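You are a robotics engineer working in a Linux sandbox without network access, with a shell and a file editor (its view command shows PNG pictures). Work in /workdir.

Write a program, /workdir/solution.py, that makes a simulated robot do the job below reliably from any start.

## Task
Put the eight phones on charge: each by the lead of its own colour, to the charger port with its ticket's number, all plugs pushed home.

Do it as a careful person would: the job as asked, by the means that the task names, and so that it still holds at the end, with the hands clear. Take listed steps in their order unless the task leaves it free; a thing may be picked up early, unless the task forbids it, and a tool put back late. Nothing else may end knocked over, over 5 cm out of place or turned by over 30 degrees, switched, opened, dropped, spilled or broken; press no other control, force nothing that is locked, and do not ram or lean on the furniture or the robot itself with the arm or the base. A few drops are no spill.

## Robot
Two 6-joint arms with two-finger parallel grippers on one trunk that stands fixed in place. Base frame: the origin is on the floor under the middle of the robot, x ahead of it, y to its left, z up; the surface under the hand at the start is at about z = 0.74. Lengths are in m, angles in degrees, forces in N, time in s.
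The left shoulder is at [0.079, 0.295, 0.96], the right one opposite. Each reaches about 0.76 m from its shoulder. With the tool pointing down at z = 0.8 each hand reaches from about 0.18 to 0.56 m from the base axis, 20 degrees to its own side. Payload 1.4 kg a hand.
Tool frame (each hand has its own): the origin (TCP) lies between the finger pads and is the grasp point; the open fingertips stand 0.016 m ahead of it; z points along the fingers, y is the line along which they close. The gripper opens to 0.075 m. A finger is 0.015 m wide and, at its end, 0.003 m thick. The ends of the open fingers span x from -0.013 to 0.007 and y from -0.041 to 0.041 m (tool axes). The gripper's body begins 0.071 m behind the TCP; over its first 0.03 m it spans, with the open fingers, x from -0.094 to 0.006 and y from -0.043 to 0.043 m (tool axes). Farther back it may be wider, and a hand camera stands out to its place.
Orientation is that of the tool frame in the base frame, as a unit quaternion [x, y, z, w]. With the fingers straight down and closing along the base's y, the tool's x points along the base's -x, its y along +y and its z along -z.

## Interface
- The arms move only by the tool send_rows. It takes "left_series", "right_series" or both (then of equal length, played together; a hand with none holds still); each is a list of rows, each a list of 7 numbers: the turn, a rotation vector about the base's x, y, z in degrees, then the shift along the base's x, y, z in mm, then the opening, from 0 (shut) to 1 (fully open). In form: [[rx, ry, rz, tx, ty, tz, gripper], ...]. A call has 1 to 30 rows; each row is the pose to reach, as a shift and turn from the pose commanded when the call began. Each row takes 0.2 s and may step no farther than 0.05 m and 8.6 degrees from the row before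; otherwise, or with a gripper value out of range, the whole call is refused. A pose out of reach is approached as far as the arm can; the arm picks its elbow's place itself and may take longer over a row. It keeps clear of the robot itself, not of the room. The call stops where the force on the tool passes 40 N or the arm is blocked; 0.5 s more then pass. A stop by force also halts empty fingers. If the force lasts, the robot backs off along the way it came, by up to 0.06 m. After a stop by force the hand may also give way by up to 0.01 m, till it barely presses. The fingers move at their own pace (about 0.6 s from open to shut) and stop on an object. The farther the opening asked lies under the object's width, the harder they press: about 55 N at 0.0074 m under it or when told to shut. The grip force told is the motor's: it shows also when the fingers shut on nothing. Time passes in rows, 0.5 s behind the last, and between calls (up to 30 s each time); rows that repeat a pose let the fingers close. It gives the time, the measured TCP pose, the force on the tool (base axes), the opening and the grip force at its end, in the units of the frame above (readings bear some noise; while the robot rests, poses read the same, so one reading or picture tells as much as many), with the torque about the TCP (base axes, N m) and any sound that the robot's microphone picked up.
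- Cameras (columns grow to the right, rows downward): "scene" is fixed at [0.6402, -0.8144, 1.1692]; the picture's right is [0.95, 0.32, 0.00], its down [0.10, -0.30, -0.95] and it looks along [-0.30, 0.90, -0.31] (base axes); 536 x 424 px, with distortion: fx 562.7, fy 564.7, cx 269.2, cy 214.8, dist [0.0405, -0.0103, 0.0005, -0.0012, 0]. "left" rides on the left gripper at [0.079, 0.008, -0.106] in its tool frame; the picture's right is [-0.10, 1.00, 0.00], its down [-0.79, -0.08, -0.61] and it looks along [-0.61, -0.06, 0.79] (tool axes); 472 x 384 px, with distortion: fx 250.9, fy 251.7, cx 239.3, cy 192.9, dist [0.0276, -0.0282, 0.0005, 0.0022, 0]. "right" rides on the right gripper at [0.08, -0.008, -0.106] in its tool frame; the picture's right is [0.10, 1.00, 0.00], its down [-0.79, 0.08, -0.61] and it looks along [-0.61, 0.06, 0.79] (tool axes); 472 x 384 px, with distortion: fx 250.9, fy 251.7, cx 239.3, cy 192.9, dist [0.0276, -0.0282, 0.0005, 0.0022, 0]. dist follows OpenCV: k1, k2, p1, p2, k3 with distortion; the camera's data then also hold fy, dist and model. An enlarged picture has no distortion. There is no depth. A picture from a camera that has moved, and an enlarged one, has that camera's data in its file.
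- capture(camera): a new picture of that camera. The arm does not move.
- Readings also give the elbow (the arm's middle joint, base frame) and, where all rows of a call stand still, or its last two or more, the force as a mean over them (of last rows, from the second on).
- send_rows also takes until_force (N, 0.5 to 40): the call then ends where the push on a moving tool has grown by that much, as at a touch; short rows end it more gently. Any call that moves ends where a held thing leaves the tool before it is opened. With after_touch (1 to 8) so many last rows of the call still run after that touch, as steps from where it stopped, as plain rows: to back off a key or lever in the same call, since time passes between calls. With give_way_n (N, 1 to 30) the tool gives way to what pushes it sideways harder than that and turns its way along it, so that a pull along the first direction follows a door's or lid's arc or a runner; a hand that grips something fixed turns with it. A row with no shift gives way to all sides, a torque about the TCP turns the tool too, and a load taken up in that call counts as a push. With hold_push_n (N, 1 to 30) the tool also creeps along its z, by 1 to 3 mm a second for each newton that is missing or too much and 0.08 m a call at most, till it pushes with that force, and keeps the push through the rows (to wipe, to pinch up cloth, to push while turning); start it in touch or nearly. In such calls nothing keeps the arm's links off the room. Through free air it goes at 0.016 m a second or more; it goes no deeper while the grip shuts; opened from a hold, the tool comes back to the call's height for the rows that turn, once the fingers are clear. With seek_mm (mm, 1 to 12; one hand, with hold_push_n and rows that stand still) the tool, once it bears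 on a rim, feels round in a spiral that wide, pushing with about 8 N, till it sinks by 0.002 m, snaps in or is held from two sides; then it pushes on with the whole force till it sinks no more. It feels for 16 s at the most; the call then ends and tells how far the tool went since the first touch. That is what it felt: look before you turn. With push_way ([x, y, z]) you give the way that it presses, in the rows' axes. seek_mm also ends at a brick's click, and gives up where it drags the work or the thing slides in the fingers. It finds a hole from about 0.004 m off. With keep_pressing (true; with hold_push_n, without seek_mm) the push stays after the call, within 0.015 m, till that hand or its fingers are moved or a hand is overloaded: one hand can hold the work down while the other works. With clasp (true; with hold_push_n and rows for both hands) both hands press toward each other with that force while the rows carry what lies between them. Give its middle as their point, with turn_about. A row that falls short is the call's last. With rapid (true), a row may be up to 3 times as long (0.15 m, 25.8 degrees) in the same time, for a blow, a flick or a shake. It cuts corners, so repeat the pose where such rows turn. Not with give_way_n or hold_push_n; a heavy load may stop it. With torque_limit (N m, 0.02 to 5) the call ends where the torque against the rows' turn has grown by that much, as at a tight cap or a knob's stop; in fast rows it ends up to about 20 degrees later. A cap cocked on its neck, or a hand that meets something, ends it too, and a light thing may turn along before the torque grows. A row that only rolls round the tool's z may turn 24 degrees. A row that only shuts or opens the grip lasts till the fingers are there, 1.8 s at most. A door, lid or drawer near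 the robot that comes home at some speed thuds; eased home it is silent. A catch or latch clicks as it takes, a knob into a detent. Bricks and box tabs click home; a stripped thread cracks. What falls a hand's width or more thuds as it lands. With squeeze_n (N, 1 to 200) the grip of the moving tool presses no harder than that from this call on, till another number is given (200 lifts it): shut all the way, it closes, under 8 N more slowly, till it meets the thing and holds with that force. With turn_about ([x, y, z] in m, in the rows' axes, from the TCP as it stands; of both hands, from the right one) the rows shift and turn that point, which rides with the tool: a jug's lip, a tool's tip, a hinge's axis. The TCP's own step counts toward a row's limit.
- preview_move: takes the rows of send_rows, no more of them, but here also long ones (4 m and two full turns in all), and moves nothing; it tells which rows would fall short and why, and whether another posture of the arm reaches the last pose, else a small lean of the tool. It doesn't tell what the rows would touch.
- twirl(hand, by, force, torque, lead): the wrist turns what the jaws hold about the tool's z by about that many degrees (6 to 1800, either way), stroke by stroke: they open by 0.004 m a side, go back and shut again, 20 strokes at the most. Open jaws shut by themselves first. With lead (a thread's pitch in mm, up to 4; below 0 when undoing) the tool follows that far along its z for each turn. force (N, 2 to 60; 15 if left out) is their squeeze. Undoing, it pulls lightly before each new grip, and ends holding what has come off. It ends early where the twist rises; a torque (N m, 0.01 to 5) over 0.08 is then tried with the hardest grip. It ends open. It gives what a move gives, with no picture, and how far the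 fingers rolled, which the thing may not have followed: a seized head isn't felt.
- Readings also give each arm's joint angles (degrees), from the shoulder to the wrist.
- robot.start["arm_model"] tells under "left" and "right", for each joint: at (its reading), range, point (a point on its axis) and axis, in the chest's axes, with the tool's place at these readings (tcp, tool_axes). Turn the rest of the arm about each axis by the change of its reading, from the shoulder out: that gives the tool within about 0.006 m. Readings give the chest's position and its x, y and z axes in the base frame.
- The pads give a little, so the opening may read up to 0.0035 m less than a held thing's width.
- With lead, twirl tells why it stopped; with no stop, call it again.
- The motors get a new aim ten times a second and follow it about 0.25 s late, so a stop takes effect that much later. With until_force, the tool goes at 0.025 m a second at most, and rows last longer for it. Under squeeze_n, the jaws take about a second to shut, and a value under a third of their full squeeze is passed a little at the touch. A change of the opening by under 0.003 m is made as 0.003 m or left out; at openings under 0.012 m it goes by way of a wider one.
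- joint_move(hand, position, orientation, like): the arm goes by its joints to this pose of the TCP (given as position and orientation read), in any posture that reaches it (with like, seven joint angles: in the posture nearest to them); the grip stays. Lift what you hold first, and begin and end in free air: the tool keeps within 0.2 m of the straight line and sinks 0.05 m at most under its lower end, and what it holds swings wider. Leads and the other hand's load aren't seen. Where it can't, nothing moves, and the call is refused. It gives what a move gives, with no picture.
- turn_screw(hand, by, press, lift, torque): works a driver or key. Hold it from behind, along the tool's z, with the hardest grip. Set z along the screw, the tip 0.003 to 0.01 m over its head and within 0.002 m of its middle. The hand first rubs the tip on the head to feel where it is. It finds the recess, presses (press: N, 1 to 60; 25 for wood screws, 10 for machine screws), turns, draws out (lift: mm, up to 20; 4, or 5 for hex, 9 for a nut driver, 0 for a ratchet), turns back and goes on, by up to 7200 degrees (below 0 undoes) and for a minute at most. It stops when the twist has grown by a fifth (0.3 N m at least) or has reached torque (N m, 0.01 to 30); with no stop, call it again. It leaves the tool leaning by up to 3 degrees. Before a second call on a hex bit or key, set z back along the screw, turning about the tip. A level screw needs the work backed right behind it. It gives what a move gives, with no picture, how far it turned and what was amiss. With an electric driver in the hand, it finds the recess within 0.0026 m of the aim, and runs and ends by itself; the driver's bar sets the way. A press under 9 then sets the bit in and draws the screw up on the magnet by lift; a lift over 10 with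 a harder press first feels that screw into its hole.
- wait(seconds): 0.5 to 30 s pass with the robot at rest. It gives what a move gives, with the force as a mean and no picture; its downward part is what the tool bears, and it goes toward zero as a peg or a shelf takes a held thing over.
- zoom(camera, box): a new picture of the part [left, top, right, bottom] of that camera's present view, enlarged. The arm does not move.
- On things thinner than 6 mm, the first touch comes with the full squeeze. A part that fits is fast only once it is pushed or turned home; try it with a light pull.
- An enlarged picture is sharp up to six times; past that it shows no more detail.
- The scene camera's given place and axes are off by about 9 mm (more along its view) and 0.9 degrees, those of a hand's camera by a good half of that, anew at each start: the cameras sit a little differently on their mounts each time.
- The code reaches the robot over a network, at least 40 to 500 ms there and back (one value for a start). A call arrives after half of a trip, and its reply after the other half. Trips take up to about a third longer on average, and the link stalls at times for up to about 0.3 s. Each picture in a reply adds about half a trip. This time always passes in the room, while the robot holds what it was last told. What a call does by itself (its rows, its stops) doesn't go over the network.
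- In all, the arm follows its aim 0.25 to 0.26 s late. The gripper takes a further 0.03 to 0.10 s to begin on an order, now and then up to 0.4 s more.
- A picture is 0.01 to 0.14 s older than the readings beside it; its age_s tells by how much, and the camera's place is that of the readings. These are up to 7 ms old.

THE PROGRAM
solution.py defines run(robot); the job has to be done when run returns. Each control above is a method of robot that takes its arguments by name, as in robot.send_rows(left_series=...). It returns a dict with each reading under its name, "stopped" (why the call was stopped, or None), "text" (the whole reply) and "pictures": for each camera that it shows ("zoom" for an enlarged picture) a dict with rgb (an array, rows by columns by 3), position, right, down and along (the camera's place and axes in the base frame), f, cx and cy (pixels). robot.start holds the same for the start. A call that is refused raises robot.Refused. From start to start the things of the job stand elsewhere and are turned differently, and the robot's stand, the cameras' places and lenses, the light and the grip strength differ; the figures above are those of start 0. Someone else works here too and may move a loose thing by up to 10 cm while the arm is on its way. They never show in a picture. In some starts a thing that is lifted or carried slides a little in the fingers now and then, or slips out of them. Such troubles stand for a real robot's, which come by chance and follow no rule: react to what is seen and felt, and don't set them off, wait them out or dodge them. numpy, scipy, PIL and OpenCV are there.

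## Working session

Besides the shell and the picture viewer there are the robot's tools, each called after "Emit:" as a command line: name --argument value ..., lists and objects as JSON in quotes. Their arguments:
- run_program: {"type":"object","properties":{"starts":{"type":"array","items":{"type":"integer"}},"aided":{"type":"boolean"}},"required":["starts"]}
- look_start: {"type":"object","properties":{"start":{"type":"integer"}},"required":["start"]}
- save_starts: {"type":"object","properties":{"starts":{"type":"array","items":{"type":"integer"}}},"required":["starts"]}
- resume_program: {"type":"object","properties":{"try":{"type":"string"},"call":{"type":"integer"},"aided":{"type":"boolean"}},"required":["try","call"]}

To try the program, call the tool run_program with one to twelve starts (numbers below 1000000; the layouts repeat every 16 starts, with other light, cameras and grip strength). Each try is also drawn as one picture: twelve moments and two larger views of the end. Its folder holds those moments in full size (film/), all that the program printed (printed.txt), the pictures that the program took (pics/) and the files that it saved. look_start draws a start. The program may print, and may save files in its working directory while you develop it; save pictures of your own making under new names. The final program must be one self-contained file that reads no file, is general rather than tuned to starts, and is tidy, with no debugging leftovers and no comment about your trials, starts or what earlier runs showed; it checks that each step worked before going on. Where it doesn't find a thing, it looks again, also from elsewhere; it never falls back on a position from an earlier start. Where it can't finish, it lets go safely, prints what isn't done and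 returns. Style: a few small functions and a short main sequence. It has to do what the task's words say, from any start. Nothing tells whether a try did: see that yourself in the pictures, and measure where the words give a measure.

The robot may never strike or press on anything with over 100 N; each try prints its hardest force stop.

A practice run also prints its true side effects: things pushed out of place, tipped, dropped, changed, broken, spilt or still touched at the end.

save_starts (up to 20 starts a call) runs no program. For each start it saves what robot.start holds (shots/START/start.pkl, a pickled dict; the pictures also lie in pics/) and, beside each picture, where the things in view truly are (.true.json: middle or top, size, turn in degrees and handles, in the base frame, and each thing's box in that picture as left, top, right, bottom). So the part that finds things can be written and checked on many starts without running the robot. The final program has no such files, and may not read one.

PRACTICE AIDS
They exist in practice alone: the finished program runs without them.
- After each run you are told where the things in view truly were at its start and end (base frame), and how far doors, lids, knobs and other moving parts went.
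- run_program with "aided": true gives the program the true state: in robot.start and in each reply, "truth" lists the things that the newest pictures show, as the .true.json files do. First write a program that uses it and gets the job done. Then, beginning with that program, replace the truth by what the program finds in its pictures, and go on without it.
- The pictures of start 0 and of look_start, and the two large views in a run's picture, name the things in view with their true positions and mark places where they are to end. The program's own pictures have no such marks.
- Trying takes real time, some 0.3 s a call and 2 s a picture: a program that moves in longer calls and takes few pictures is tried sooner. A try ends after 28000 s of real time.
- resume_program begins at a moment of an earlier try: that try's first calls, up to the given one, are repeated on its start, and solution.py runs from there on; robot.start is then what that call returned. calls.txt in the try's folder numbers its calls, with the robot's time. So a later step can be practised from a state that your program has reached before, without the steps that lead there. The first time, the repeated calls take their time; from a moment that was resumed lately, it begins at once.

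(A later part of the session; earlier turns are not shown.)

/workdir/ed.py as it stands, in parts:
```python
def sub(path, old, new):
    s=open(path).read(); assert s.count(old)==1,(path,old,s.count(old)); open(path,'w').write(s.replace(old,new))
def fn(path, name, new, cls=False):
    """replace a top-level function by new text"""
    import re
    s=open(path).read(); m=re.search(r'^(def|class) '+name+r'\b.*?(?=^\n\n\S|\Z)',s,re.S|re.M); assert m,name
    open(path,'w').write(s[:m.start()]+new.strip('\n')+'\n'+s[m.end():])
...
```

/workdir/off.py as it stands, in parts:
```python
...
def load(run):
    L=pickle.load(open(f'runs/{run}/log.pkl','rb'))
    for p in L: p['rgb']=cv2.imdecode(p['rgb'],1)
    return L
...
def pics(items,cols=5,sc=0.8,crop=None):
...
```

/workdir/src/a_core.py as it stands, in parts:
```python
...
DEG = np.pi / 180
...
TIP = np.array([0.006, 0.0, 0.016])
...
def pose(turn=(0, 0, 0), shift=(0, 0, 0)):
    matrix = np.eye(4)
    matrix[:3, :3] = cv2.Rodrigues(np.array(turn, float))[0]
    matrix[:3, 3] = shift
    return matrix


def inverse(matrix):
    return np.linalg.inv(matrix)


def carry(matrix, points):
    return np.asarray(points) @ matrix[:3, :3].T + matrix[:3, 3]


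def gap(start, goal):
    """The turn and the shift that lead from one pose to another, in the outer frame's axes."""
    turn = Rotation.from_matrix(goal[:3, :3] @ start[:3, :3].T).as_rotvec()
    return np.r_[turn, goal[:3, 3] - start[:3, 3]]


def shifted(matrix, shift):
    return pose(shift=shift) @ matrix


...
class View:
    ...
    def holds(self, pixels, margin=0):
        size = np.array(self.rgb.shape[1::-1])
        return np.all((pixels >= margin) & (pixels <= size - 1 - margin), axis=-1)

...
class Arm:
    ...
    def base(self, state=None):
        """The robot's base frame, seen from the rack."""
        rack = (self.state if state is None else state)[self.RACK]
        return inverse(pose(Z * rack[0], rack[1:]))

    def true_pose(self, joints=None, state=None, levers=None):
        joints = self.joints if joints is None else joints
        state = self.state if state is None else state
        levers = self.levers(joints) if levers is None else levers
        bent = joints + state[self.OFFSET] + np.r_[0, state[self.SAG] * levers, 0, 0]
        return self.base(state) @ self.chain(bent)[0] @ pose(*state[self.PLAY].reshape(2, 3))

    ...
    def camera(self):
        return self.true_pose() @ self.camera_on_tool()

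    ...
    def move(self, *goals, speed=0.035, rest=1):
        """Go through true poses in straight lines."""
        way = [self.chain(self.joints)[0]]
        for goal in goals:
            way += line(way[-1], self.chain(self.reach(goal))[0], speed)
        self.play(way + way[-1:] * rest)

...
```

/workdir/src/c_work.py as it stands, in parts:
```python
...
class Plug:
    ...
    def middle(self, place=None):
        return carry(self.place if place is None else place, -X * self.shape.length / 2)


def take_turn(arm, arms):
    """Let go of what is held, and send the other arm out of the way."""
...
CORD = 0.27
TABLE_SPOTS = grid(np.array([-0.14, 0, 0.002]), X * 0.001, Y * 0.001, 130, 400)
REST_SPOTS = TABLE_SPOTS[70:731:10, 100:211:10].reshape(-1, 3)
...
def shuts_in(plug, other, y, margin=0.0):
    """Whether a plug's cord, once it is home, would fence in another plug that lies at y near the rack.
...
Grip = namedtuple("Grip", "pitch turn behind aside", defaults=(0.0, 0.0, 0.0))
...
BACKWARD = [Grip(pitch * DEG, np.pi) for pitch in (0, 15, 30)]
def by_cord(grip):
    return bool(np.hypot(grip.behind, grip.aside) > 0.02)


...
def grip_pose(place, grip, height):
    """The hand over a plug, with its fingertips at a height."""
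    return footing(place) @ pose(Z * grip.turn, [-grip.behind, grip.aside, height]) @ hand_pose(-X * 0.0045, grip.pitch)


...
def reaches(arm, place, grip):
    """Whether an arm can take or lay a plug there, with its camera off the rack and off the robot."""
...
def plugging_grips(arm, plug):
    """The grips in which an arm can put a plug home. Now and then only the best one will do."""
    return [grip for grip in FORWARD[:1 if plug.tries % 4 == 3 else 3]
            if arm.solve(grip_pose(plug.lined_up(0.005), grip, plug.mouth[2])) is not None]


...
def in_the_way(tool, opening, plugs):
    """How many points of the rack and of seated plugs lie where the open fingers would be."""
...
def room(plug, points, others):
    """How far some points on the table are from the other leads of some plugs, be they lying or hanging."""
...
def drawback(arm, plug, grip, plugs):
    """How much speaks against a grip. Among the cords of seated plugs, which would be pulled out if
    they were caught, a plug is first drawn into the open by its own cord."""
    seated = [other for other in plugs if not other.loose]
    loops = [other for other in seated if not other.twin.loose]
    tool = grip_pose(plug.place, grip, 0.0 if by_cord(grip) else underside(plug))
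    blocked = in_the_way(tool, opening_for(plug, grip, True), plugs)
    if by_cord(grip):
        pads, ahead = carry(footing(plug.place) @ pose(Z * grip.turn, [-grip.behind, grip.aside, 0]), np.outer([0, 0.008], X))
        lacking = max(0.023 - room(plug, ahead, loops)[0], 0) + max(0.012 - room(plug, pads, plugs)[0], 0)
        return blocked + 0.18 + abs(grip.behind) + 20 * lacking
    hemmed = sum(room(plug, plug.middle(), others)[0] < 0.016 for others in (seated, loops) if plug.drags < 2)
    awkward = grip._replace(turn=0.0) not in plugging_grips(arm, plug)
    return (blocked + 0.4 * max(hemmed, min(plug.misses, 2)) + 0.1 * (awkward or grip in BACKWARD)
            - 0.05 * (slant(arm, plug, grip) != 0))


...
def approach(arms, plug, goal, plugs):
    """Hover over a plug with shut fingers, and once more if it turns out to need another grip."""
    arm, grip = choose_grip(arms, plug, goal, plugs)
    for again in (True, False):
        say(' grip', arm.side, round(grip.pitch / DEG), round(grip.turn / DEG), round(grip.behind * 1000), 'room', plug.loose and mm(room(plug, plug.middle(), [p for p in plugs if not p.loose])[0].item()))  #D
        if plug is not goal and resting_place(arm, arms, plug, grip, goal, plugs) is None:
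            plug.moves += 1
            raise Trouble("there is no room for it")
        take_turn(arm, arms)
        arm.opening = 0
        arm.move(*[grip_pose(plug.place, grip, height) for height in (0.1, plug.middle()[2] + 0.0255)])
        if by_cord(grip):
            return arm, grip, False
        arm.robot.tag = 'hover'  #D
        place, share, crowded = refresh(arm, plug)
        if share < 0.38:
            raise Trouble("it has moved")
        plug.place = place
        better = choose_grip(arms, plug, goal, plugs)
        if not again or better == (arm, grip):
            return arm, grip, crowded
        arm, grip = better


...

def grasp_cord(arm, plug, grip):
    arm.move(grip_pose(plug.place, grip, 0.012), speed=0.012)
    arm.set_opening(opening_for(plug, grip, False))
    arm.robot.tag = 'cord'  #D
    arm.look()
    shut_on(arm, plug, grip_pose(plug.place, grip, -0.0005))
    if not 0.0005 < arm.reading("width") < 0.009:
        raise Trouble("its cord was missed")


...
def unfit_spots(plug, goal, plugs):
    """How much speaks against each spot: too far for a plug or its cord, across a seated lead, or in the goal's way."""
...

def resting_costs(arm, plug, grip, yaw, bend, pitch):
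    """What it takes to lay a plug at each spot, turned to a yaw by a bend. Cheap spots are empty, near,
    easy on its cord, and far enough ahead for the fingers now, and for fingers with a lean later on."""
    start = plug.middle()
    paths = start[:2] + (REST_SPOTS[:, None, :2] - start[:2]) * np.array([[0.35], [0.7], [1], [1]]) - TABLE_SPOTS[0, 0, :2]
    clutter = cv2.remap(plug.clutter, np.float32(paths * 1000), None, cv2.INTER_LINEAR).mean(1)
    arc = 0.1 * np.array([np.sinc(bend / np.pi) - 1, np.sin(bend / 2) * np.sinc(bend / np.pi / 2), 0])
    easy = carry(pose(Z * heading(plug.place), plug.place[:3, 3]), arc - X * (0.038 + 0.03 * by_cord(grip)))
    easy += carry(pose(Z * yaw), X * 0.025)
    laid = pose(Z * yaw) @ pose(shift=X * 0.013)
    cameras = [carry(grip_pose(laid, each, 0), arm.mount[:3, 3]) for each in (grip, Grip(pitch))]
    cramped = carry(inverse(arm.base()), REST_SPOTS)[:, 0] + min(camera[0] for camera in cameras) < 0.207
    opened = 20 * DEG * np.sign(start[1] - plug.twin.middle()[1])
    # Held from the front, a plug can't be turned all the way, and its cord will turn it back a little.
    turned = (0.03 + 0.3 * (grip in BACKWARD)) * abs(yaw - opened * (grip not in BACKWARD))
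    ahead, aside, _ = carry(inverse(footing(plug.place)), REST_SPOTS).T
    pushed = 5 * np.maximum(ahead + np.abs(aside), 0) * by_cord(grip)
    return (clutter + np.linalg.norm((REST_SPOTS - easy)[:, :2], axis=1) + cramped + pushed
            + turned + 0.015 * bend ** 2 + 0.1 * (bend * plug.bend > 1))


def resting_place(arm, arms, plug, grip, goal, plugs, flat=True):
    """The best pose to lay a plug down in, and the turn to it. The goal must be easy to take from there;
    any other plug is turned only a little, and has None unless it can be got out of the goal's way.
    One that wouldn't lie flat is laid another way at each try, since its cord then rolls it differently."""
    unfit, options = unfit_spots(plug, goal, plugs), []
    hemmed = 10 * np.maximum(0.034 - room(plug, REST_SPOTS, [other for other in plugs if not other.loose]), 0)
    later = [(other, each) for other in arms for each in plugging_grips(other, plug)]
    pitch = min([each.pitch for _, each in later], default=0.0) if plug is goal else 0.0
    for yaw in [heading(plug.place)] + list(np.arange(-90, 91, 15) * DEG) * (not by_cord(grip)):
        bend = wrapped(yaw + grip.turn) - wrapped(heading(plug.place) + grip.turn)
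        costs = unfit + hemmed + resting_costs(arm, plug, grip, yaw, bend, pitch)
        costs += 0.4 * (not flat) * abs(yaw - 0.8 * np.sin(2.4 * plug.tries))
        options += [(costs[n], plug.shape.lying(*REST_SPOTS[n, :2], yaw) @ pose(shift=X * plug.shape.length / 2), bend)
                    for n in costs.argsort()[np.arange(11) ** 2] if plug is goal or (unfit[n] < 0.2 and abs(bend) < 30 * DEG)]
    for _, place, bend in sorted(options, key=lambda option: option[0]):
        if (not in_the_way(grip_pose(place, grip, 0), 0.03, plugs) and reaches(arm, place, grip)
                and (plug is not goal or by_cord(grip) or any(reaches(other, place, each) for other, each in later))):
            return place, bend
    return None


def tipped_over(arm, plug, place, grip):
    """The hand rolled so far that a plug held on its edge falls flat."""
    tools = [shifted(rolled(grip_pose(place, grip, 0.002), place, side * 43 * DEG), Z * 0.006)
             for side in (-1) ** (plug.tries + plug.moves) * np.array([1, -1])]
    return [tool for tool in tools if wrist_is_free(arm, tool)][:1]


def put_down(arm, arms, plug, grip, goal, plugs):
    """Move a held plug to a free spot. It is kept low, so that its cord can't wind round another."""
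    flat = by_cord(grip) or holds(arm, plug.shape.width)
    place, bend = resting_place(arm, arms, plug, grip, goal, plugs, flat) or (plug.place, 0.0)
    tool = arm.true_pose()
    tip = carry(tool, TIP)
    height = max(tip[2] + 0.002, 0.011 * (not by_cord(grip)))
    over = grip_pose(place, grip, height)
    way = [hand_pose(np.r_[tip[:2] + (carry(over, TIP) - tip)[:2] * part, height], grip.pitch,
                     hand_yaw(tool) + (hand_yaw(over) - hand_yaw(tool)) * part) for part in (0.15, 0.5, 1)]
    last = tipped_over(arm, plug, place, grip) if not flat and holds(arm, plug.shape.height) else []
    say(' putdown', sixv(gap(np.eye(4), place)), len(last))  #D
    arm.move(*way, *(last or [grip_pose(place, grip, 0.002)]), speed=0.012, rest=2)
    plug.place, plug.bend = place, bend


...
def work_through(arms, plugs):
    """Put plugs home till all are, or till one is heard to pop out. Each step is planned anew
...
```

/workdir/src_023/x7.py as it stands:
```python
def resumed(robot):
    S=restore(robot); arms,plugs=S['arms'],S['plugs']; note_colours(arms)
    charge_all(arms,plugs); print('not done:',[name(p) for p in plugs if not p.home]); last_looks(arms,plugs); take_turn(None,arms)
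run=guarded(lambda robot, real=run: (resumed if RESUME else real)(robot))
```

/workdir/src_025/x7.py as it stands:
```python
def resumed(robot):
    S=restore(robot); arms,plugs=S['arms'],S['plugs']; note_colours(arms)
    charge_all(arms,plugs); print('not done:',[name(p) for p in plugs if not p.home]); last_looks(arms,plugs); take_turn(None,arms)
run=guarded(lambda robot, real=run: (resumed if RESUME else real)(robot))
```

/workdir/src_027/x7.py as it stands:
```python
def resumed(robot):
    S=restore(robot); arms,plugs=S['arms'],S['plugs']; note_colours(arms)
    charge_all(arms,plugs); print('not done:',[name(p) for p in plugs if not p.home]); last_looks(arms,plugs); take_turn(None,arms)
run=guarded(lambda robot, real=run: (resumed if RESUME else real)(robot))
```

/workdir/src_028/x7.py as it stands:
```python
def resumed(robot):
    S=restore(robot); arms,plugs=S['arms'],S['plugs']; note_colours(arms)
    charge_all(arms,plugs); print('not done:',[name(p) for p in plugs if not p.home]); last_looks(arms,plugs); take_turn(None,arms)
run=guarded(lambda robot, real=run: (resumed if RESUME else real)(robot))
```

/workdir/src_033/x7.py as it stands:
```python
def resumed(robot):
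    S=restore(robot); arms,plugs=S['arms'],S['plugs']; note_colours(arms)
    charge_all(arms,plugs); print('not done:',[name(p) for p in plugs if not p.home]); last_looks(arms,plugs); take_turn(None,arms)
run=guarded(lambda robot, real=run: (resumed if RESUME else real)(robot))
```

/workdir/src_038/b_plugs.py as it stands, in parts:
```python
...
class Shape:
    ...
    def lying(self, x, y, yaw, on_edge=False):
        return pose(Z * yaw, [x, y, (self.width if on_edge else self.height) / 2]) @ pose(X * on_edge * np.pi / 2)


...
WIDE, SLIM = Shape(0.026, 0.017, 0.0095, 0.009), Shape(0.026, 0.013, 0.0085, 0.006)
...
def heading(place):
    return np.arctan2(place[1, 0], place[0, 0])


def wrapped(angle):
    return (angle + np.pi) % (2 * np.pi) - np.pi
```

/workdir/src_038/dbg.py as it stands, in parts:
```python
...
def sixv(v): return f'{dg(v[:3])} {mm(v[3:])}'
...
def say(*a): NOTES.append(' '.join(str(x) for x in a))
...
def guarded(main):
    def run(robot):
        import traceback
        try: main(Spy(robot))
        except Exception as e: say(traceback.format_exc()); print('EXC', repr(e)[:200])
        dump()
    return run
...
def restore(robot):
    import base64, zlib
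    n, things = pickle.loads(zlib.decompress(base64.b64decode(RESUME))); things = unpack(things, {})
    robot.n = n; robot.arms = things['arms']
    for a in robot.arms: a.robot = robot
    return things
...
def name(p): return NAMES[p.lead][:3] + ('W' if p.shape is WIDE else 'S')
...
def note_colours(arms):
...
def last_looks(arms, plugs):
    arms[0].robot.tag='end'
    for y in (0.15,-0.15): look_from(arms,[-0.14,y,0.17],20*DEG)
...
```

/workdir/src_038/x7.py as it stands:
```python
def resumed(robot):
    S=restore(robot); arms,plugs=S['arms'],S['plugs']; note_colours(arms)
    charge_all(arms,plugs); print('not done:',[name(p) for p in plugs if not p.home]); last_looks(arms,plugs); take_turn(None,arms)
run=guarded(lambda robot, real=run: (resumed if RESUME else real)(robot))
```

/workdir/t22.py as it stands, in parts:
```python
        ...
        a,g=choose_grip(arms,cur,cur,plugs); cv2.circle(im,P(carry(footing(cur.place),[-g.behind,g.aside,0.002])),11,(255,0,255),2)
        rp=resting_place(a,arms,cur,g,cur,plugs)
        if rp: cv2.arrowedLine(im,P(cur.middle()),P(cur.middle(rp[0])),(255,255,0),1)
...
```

View /workdir/v/a.png

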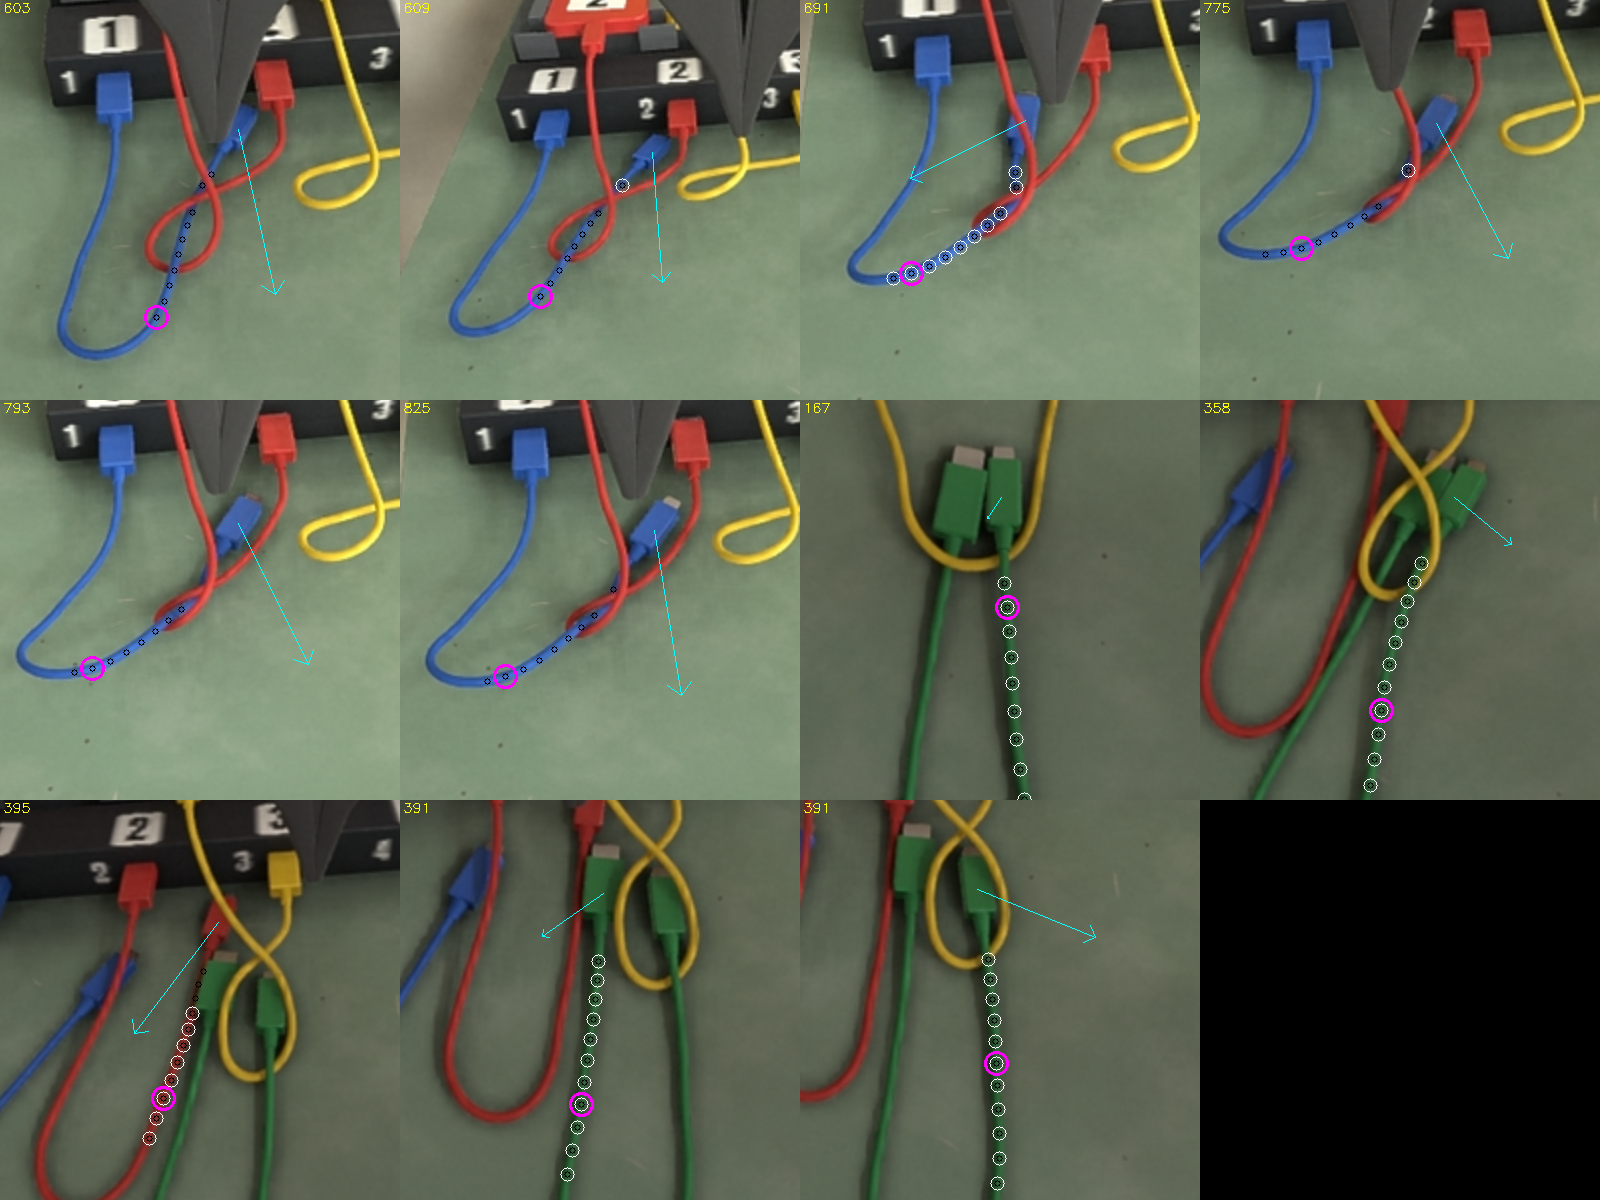

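```bash
cd /workdir && cat > e2.py <<'F'
from ed import *
fn(C,'resting_costs','''def crowding(plug, points, plugs):
    """How much speaks against some points for the seated leads near them."""
    return 10 * np.maximum(0.034 - room(plug, points, [other for other in plugs if not other.loose]), 0)


def clutter_on_way(plug, start, ends):
    """How full the table is on the way from a place to each of some others."""
    paths = start[:2] + (ends[:, None, :2] - start[:2]) * np.array([[0.35], [0.7], [1], [1]]) - TABLE_SPOTS[0, 0, :2]
    return cv2.remap(plug.clutter, np.float32(paths * 1000), None, cv2.INTER_LINEAR).mean(1)


def laid_at(plug, spot, yaw):
    return plug.shape.lying(*spot[:2], yaw) @ pose(shift=X * plug.shape.length / 2)


def resting_costs(arm, plug, grip, yaw, bend, pitch):
    """What it takes to lay a plug at each spot, turned to a yaw by a bend. Cheap spots are near,
    easy on its cord, and far enough ahead for the fingers now, and for fingers with a lean later on."""
    arc = 0.1 * np.array([np.sinc(bend / np.pi) - 1, np.sin(bend / 2) * np.sinc(bend / np.pi / 2), 0])
    easy = carry(pose(Z * heading(plug.place), plug.place[:3, 3]), arc - X * 0.038) + carry(pose(Z * yaw), X * 0.025)
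    laid = pose(Z * yaw) @ pose(shift=X * 0.013)
    cameras = [carry(grip_pose(laid, each, 0), arm.mount[:3, 3]) for each in (grip, Grip(pitch))]
    cramped = carry(inverse(arm.base()), REST_SPOTS)[:, 0] + min(camera[0] for camera in cameras) < 0.207
    opened = 20 * DEG * np.sign(plug.middle()[1] - plug.twin.middle()[1])
    # Held from the front, a plug can't be turned all the way, and its cord will turn it back a little.
    turned = (0.03 + 0.3 * (grip in BACKWARD)) * abs(yaw - opened * (grip not in BACKWARD))
    return (np.linalg.norm((REST_SPOTS - easy)[:, :2], axis=1) + cramped
            + turned + 0.015 * bend ** 2 + 0.1 * (bend * plug.bend > 1))
''')
fn(C,'resting_place','''def resting_place(arm, arms, plug, grip, goal, plugs, flat=True):
    """The best pose to lay a plug down in, and the turn to it. The goal must be easy to take from there;
    any other plug is turned only a little, and has None unless it can be got out of the goal's way.
    One that wouldn't lie flat is laid another way at each try, since its cord then rolls it differently."""
    unfit, options = unfit_spots(plug, goal, plugs), []
    busy = crowding(plug, REST_SPOTS, plugs) + clutter_on_way(plug, plug.middle(), REST_SPOTS)
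    later = [(other, each) for other in arms for each in plugging_grips(other, plug)]
    pitch = min([each.pitch for _, each in later], default=0.0) if plug is goal else 0.0
    for yaw in [heading(plug.place), *np.arange(-90, 91, 15) * DEG]:
        bend = wrapped(yaw + grip.turn) - wrapped(heading(plug.place) + grip.turn)
        costs = unfit + busy + resting_costs(arm, plug, grip, yaw, bend, pitch)
        costs += 0.4 * (not flat) * abs(yaw - 0.8 * np.sin(2.4 * plug.tries))
        options += [(costs[n], laid_at(plug, REST_SPOTS[n], yaw), bend) for n in costs.argsort()[np.arange(11) ** 2]
                    if plug is goal or (unfit[n] < 0.2 and abs(bend) < 30 * DEG)]
    for _, place, bend in sorted(options, key=lambda option: option[0]):
        if (not in_the_way(grip_pose(place, grip, 0), 0.03, plugs) and reaches(arm, place, grip)
                and (plug is not goal or any(reaches(other, place, each) for other, each in later))):
            return place, bend
    return None


def dragging_place(arm, plug, grip, goal, plugs):
    """The best pose to draw a plug to by its cord, and the grip there, or None. The plug trails the fingers,
    so they swing into the line that it is to go along. Near the robot they lean back."""
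    start, length = plug.middle(), np.hypot(grip.behind, grip.aside)
    back = (REST_SPOTS - start) * [1, 1, 0]
    far = np.linalg.norm(back, axis=1) + 1e-6
    swings = wrapped(np.arctan2(-back[:, 1], -back[:, 0]) - heading(plug.place) + np.arctan2(grip.aside, grip.behind))
    fingers = REST_SPOTS + back * (length / far)[:, None]
    taut = np.maximum(np.linalg.norm(fingers - plug.twin.mouth, axis=1) + length - CORD - 0.03, 0)
    unfit = unfit_spots(plug, goal, plugs) + 30 * taut * (not plug.twin.loose)
    cramped = sum(carry(inverse(arm.base()), points)[:, 0] < least for points, least in ((REST_SPOTS, 0.315), (fingers, 0.24)))
    costs = unfit + cramped + 0.3 * swings ** 2 + 2 * np.abs(far - 0.055) + 0.1 * np.abs(wrapped(heading(plug.place) + swings))
    costs += crowding(plug, REST_SPOTS, plugs) + clutter_on_way(plug, start, REST_SPOTS) / 2
    costs += crowding(plug, fingers, plugs) / 2 + clutter_on_way(plug, carry(grip_pose(plug.place, grip, 0), TIP), fingers) / 2
    for n, pitch in product(costs.argsort()[np.arange(20) ** 2 // 2], (0, -12, -25)):
        place, leaning = laid_at(plug, REST_SPOTS[n], heading(plug.place) + swings[n]), grip._replace(pitch=pitch * DEG)
        if (plug is goal or unfit[n] < 0.2) and not in_the_way(grip_pose(place, leaning, 0), 0.03, plugs):
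            if reaches(arm, place, leaning):
                return place, leaning
    return None


def drag(arm, plug, grip, goal, plugs):
    """Take a plug by its cord, and draw it into the open."""
    place, leaning = dragging_place(arm, plug, grip, goal, plugs) or (plug.place, grip)
    say(' drag', sixv(gap(np.eye(4), place)), round(leaning.pitch / DEG))  #D
    grasp_cord(arm, plug, grip)
    end = grip_pose(place, leaning, 0.002 - 0.016 * np.sin(leaning.pitch))
    arm.move(shifted(arm.true_pose(), Z * 0.002), end, speed=0.012, rest=2)
    plug.place = place
''')
sub(C,'''    flat = by_cord(grip) or holds(arm, plug.shape.width)
''','''    flat = holds(arm, plug.shape.width)
''')
sub(C,"0.011 * (not by_cord(grip)))","0.011)")
sub(C,'''        grasp_cord(arm, plug, grip)
        put_down(arm, arms, plug, grip, goal, plugs)
        return
''','''        drag(arm, plug, grip, goal, plugs)
        return
''')
sub(C,'''        if plug is not goal and resting_place(arm, arms, plug, grip, goal, plugs) is None:
''','''        if plug is not goal and not (dragging_place(arm, plug, grip, goal, plugs) if by_cord(grip)
                                     else resting_place(arm, arms, plug, grip, goal, plugs)):
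''')
sub(C,"if plug.drags < 2)","if plug.drags < 3)")
F
cp -r src src_038b; python3 e2.py; ./mk.sh src/x7.py; grep -n "def wrapped" -A3 src/*.py
sed -i 's/rp=resting_place(a,arms,cur,g,cur,plugs)/rp=dragging_place(a,cur,g,cur,plugs) if by_cord(g) else None\n        if rp: cv2.arrowedLine(im,P(carry(grip_pose(cur.place,g,0),TIP)),P(carry(grip_pose(*rp,0),TIP)),(0,0,0),1); print(dg(rp[1].pitch),dg(heading(rp[0])))/; s/fake(215 if .223. in r else 94)/fake(215 if "223" in r else 14)/' t22.py; python3 t22.py | sed 's/\[(.*)\]//'
```

```text
src/b_plugs.py:297:def wrapped(angle):
src/b_plugs.py-298-    return (angle + np.pi) % (2 * np.pi) - np.pi
0.0 -53.8
603 7 0.64 [-26.0, 225.4, 4.2]  -> 109 [-90.0, 300.0, 4.2]
0.0 -24.2
609 10 0.77 [-24.0, 226.1, 4.2]  -> 108 [-80.0, 240.0, 4.2]
0.0 -23.1
691 8 0.76 [-42.0, 243.2, 4.2]  -> 90 [-110.0, 300.0, 4.2]
0.0 -27.9
775 6 0.62 [-55.0, 229.8, 4.2]  -> 86 [-120.0, 300.0, 4.2]
0.0 -33.5
793 6 0.68 [-52.0, 230.1, 4.2]  -> 95 [-110.0, 300.0, 4.2]
0.0 -48.0
825 6 0.75 [-54.0, 229.6, 4.2]  -> 99 [-110.0, 310.0, 4.2]
0.0 7.0
167 8 0.71 [-133.0, 73.4, 4.8]  -> 38 [-150.0, 70.0, 4.8]
-12.0 4.2
358 7 0.72 [-77.0, 132.8, 4.8]  -> 84 [-130.0, 120.0, 4.8]
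375 none
0.0 -21.6
395 12 0.73 [-29.0, 162.2, 4.2]  -> 94 [-110.0, 200.0, 4.2]
-25.0 4.5
391 9 0.79 [-73.0, 161.2, 4.8]  -> 86 [-140.0, 160.0, 4.8]
-25.0 9.1
391 9 0.9 [-84.0, 135.2, 4.2]  -> 70 [-150.0, 130.0, 4.2]
```

View /workdir/v/a.png

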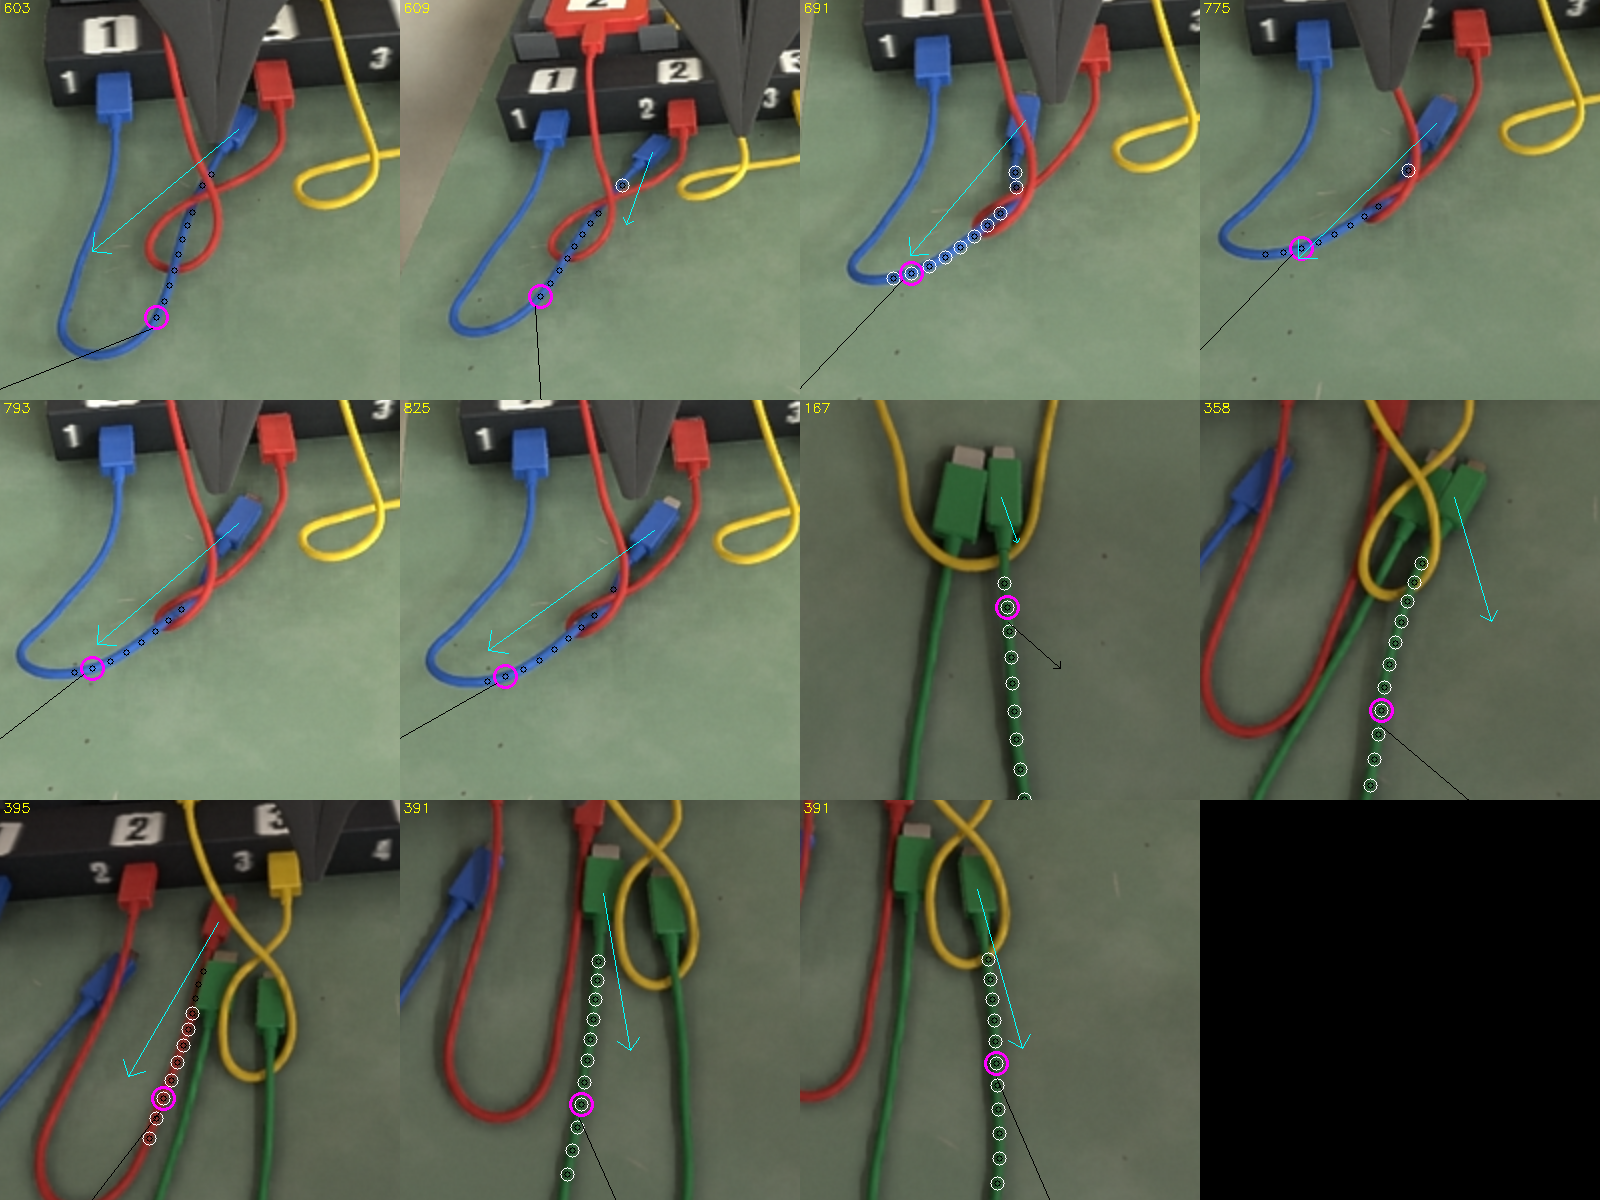

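```bash
cd /workdir && cat > e2.py <<'F'
from ed import *
sub(C,'''    cramped = sum(carry(inverse(arm.base()), points)[:, 0] < least for points, least in ((REST_SPOTS, 0.315), (fingers, 0.24)))
''','''    cramped = sum(carry(inverse(arm.base()), points)[:, 0] < least for points, least in ((REST_SPOTS, 0.315), (fingers, 0.24)))
    cramped += np.abs(fingers[:, 1]) > 0.35
''')
F
python3 e2.py; ./mk.sh src/x7.py; python3 t22.py | sed 's/\[(.*)\]//' | grep -- "->"; python3 t11.py 025_start111 025_start107 025_start109 025_start100 2>&1 | tail -5
cat > src/x11.py <<'F'
def resumed(robot):
    S=restore(robot); arms,plugs=S['arms'],S['plugs']
    note_colours(arms)
    real,count=handle,[0]
    def counted(*a):
        count[0]+=1; return real(*a)
    step=next_step
    def limited(plugs):
        return (None,None) if count[0]>=8 else step([p for p in plugs])
    for p in plugs:
        if name(p) in ('purW','purS','oraS'): p.tries=16
    globals().update(next_step=limited,handle=counted)
    work_through(arms,plugs); print('not done:',[name(p) for p in plugs if not p.home]); last_looks(arms,plugs); take_turn(None,arms)
run=guarded(resumed)
F
./mk.sh src/x11.py && python3 res.py 027_start111 542
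```

```text
603 7 0.64 [-26.0, 225.4, 4.2]  -> 109 [-80.0, 240.0, 4.2]
609 10 0.77 [-24.0, 226.1, 4.2]  -> 108 [-80.0, 240.0, 4.2]
691 8 0.76 [-42.0, 243.2, 4.2]  -> 90 [-110.0, 290.0, 4.2]
775 6 0.62 [-55.0, 229.8, 4.2]  -> 86 [-130.0, 290.0, 4.2]
793 6 0.68 [-52.0, 230.1, 4.2]  -> 95 [-110.0, 280.0, 4.2]
825 6 0.75 [-54.0, 229.6, 4.2]  -> 99 [-110.0, 280.0, 4.2]
167 8 0.71 [-133.0, 73.4, 4.8]  -> 38 [-150.0, 70.0, 4.8]
358 7 0.72 [-77.0, 132.8, 4.8]  -> 84 [-130.0, 120.0, 4.8]
395 12 0.73 [-29.0, 162.2, 4.2]  -> 94 [-110.0, 200.0, 4.2]
391 9 0.79 [-73.0, 161.2, 4.8]  -> 86 [-140.0, 160.0, 4.8]
391 9 0.9 [-84.0, 135.2, 4.2]  -> 70 [-150.0, 130.0, 4.2]
025_start111 47bluW 12/0/4 r1000.0! | 403yelS 0/0/70 r12.0 | 663whiS 0/-6/52 r21.0
025_start107 549purS 21/0/2 r58.8!
025_start109 563purS 12/18/4 r62.2! | 596yelS 0/-6/62 r13.9
025_start100 189pinS 30/0/2 r49.5T it wasn't taken cleanly | 465purS 21/0/2 r44.1!
```

View /workdir/v/a.png

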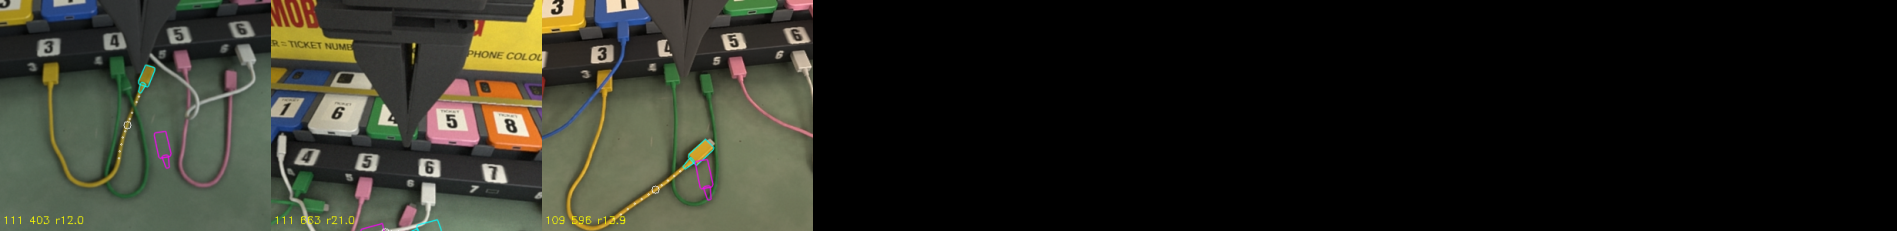

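```bash
cd /workdir && cat > e2.py <<'F'
from ed import *
fn(C,'unfit_spots','''def unfit_spots(plug, goal, plugs, start, ends):
    """How much speaks against each spot: too far for a plug or its cord, or in the goal's way,
    or across a seated lead for the fingers, which go there from a start to one of some ends."""
    x, y, _ = REST_SPOTS.T
    unfit = 10 * np.maximum(np.linalg.norm(REST_SPOTS - plug.middle(), axis=1) - 0.1, 0)
    unfit += plug.twin.home * (np.linalg.norm(REST_SPOTS - plug.twin.mouth, axis=1) > 0.23)
    for other in plugs:
        if other.lead != plug.lead and other.shape is WIDE and other.home and other.twin.loose:
            unfit += 0.5 * ((ends[:, 1] - other.lane) * np.sign(start[1] - other.lane) < 0.015)
        if plug is not goal and other is not plug and other.lead == goal.lead and other.loose:
            unfit += shuts_in(other, plug, y, 0.012) & (x > -0.105)
    return unfit
''')
sub(C,"unfit, options = unfit_spots(plug, goal, plugs), []","unfit, options = unfit_spots(plug, goal, plugs, plug.middle(), REST_SPOTS), []")
sub(C,"    fingers = REST_SPOTS + back * (length / far)[:, None]\n","    grasped, fingers = carry(grip_pose(plug.place, grip, 0), TIP), REST_SPOTS + back * (length / far)[:, None]\n")
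sub(C,"unfit_spots(plug, goal, plugs) + 30","unfit_spots(plug, goal, plugs, grasped, fingers) + 30")
sub(C,"clutter_on_way(plug, carry(grip_pose(plug.place, grip, 0), TIP), fingers)","clutter_on_way(plug, grasped, fingers)")
F
python3 e2.py; ./mk.sh src/x7.py; python3 t22.py | sed 's/\[(.*)\]//' | grep -- "->"; python3 t11.py 025_start111 025_start109 2>&1 | tail -5; ./mk.sh src/x11.py && python3 res.py 027_start111 542
```

```text
603 7 0.64 [-26.0, 225.4, 4.2]  -> 109 [-80.0, 240.0, 4.2]
609 10 0.77 [-24.0, 226.1, 4.2]  -> 108 [-80.0, 240.0, 4.2]
691 8 0.76 [-42.0, 243.2, 4.2]  -> 90 [-110.0, 290.0, 4.2]
775 6 0.62 [-55.0, 229.8, 4.2]  -> 86 [-130.0, 290.0, 4.2]
793 6 0.68 [-52.0, 230.1, 4.2]  -> 95 [-110.0, 280.0, 4.2]
825 6 0.75 [-54.0, 229.6, 4.2]  -> 99 [-110.0, 280.0, 4.2]
167 8 0.71 [-133.0, 73.4, 4.8]  -> 38 [-150.0, 70.0, 4.8]
358 7 0.72 [-77.0, 132.8, 4.8]  -> 84 [-130.0, 120.0, 4.8]
395 12 0.73 [-29.0, 162.2, 4.2]  -> 94 [-110.0, 200.0, 4.2]
391 9 0.79 [-73.0, 161.2, 4.8]  -> 86 [-140.0, 160.0, 4.8]
391 9 0.9 [-84.0, 135.2, 4.2]  -> 70 [-150.0, 130.0, 4.2]
025_start111 47bluW 12/0/4 r1000.0! | 403yelS 0/0/70 r12.0 | 663whiS 0/-6/52 r21.0
025_start109 563purS 12/18/4 r62.2! | 596yelS 0/-6/62 r13.9
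```

View /workdir/v/a.png

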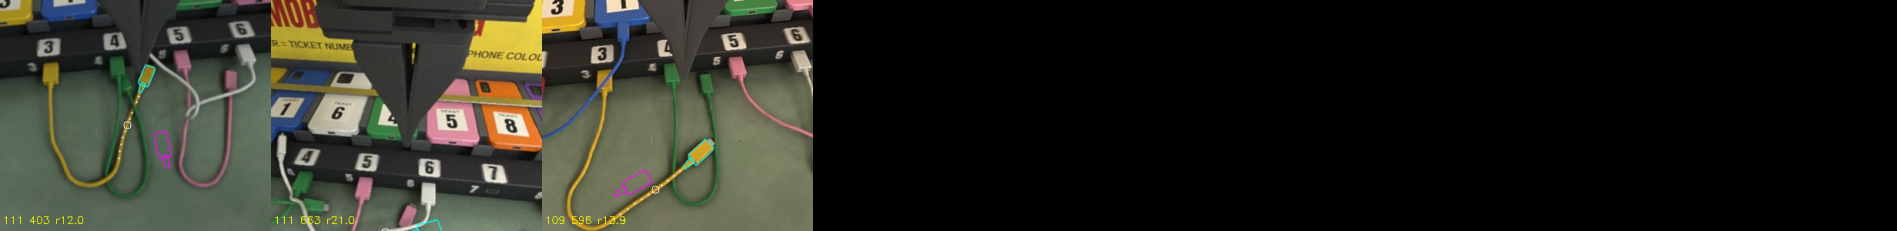

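Emit:
resume_program --try "027_start111" --call 542

```text
start 111: the program ran to its end; ended at 1003 s after 146 calls; force stops 1, the hardest at 47 N; side effects: none; picture: runs/039_start111/film.png
truly, at the start (base frame, m): red charging lead middle [0.295, 0.248, 0.742]; red wide plug middle [0.364, 0.302, 0.745], turned -65.0 degrees; red slim plug middle [0.38, 0.265, 0.744], turned -65.0 degrees; yellow charging lead middle [0.338, 0.114, 0.742]; yellow wide plug middle [0.419, 0.145, 0.745], turned -83.0 degrees; yellow slim plug middle [0.423, 0.105, 0.744], turned -83.0 degrees; blue charging lead middle [0.233, 0.354, 0.742]; blue wide plug middle [0.312, 0.391, 0.745], turned -78.0 degrees; blue slim plug middle [0.319, 0.351, 0.744], turned -78.0 degrees; white charging lead middle [0.299, -0.052, 0.742]; white wide plug middle [0.384, -0.033, 0.745], turned -90.0 degrees; white slim plug middle [0.382, -0.073, 0.744], turned -90.0 degrees; green charging lead middle [0.232, 0.15, 0.743]; green wide plug middle [0.316, 0.16, 0.745], turned -97.0 degrees; green slim plug middle [0.315, 0.119, 0.745], turned -99.0 degrees; pink charging lead middle [0.339, 0.013, 0.742]
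truly, at the end (base frame, m): red charging lead middle [0.405, 0.342, 0.781]; red wide plug middle [0.454, 0.294, 0.76], turned -90.0 degrees; red slim plug middle [0.497, 0.348, 0.798], turned -90.0 degrees; yellow charging lead middle [0.403, 0.237, 0.768]; yellow wide plug middle [0.454, 0.212, 0.76], turned -90.0 degrees; yellow slim plug middle [0.497, 0.266, 0.797], turned -90.0 degrees; blue charging lead middle [0.414, 0.273, 0.775]; blue wide plug middle [0.454, 0.376, 0.76], turned -89.0 degrees; blue slim plug middle [0.497, 0.184, 0.798], turned -90.0 degrees; white charging lead middle [0.339, 0.033, 0.752]; white wide plug middle [0.455, -0.034, 0.76], turned -90.0 degrees; white slim plug middle [0.323, 0.134, 0.748], turned -69.0 degrees; green charging lead middle [0.373, 0.175, 0.754]; green wide plug middle [0.454, 0.13, 0.76], turned -90.0 degrees; green slim plug middle [0.295, 0.132, 0.744], turned -59.0 degrees; pink charging lead middle [0.361, 0.039, 0.747]
not done: ['greS', 'pinS', 'whiS', 'purW', 'purS', 'oraS']
tries 58 moves 0
```

```bash
cd /workdir; ./mk.sh src/x7.py; grep -v "^ inspect\|push\|near\|held" runs/039_start111/notes.txt | cut -c1-170 | head -90; python3 - <<'F'
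from off import *
L=load('039_start111'); pics([('039_start111',[p['n'] for p in L if p['tag'] in('table',) and p.get('box') or p['tag']=='cord'][0:24]+[p['n'] for p in L if p['tag']=='end'][-1:])],cols=6,sc=0.62)
F
```

```text
== checkpoint 542 next
PLUG white slim 1 t 0 False whiS 1.3
 search 0.75 [0.0, 0.0, 20.0] [-31.8, 91.6, 4.2]
  see check 0.96 [-29.5, 15.7, 14.7] [-33.0, 90.3, 2.8] moved [-1.1, 1.0, 2.7]
 grip left 0 60 51 room 13.7
 drag [0.0, 0.0, -14.3] [-107.4, 66.8, 4.2] 0
  down [0.1, 0.1, 0.0] [-0.0, -0.2, 3.6]
  width 0.0 41.6
 TROUBLE 'its cord was missed')
== checkpoint 555 next
PLUG blue slim 1 t 796.5 False bluS 1.3
 search 0.89 [0.0, 0.0, -60.0] [-92.5, 206.2, 4.2]
  see check 1.0 [-0.0, 0.4, -62.7] [-92.7, 205.3, 4.2] moved [0.3, -0.6, -0.0]
 grip left 30 0 2 room 32.6
  see hover 0.99 [-0.8, -0.1, -63.2] [-93.1, 204.3, 4.4] moved [-0.3, -0.9, 0.0]
  see low 1.0 [-0.9, -0.4, -63.3] [-93.2, 204.1, 4.4] moved [0.0, -0.2, -0.0]
  down [-0.4, 0.2, 0.2] [-2.5, -0.3, 0.2]
  width 0.0118 55.1
  snag 0
== checkpoint 589 next
PLUG white slim 2 t 843.4 False whiS 1.7
 search 0.63 [0.0, 0.0, 20.0] [-34.8, 89.4, 4.2]
  see check 0.93 [-32.3, 17.5, 11.6] [-35.9, 87.4, 3.6] moved [-1.1, 1.1, 3.8]
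 grip left 0 46 45 room 14.1
 drag [0.0, 0.0, -13.0] [-107.3, 67.1, 4.2] 0
  down [-0.3, 0.2, -0.3] [-1.8, -0.6, 3.3]
  width 0.0 42.5
 TROUBLE 'its cord was missed')
== checkpoint 602 next
PLUG white slim 3 t 860.3 False whiS 2.0
 search 0.71 [0.0, 0.0, 10.0] [-38.2, 90.2, 4.2]
  see check 0.75 [-4.3, 20.5, 7.4] [-42.8, 90.5, 6.2] moved [-3.8, 1.1, 6.5]
 grip left 0 60 47 room 13.3
 drag [0.0, 0.0, -18.8] [-77.7, 75.8, 4.2] 0
  down [-0.0, 0.5, 0.0] [-1.2, 0.4, 3.3]
  width 0.0 42.3
 TROUBLE 'its cord was missed')
== checkpoint 615 next
PLUG white slim 4 t 879.1 False whiS 2.3
 search 0.66 [0.0, 0.0, 10.0] [-40.2, 85.0, 4.2]
  see check 0.76 [-11.1, 26.5, 3.2] [-45.4, 84.6, 7.6] moved [-4.0, 1.7, 9.2]
 grip left 12 0 4 room 13.3
  see hover 0.7 [-16.3, 25.8, 3.9] [-44.5, 84.1, 5.9] moved [0.8, -0.3, -1.8]
  see low 0.95 [-47.7, 14.0, 9.6] [-44.2, 84.7, 7.4] moved [-0.5, -0.0, -0.6]
  down [0.2, -0.5, 0.0] [-0.9, 0.5, 0.4]
  width 0.0074 55.0
  snag 0
 putdown [0.0, 0.0, -15.0] [-107.4, 56.6, 4.2] 1
== checkpoint 633 next
PLUG white slim 5 t 904.4 False whiS 2.6
 search 0.7 [90.0, 0.0, 0.0] [-97.0, 57.0, 6.5]
  see check 0.78 [86.0, 3.7, 4.0] [-96.8, 57.4, 6.5] moved [0.3, -0.7, -0.0]
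 grip right 0 103 44 room 13.4
 drag [0.0, 0.0, -4.3] [-127.0, 29.0, 4.2] 0
  down [0.1, -0.0, 0.2] [-1.0, -0.7, 1.4]
  width 0.0008 55.4
== checkpoint 648 next
PLUG white slim 6 t 928.5 False whiS 2.8
 search 0.7 [89.0, 15.7, 15.7] [-139.8, 45.3, 6.5]
  see check 0.88 [84.8, 18.7, 19.9] [-139.8, 46.1, 6.4] moved [0.4, -0.3, -0.1]
PLUG green slim 0 t 939.9 False greS 1.0
 search 0.88 [-0.0, -0.0, -150.0] [-193.3, 34.0, 4.2]
 grip left 0 0 54 room 5.5
 drag [-0.0, -0.0, -143.7] [-130.5, 72.3, 4.2] -12
  down [0.0, -1.2, 0.1] [5.5, 0.5, 2.4]
  width 0.0014 55.2
   [666] ['stopped in row 8 (left hand): the force on the tool passed its limit at 47 N (the readings are from after the stop); the commanded pose is now the measured one
 TROUBLE 'stopped in row 8 (left hand): the force on the tool passed its limit at 47 N (the readings are from after the stop); the commanded pose is now the measured one'
== checkpoint 666 next
PLUG green slim 1 t 959.2 False greS 1.3
 search 0.87 [-0.0, -0.0, -150.0] [-181.3, 36.7, 4.2]
  see check 0.92 [0.3, -0.0, -153.0] [-182.2, 37.4, 4.2] moved [-0.6, 0.1, -0.0]
 grip left 0 9 78 room 4.9
 drag [-0.0, -0.0, -153.4] [-131.6, 64.2, 4.2] -25
  down [0.4, 0.0, -0.3] [0.8, 0.5, 2.8]
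  width 0.0 42.7
 TROUBLE 'its cord was missed')
```

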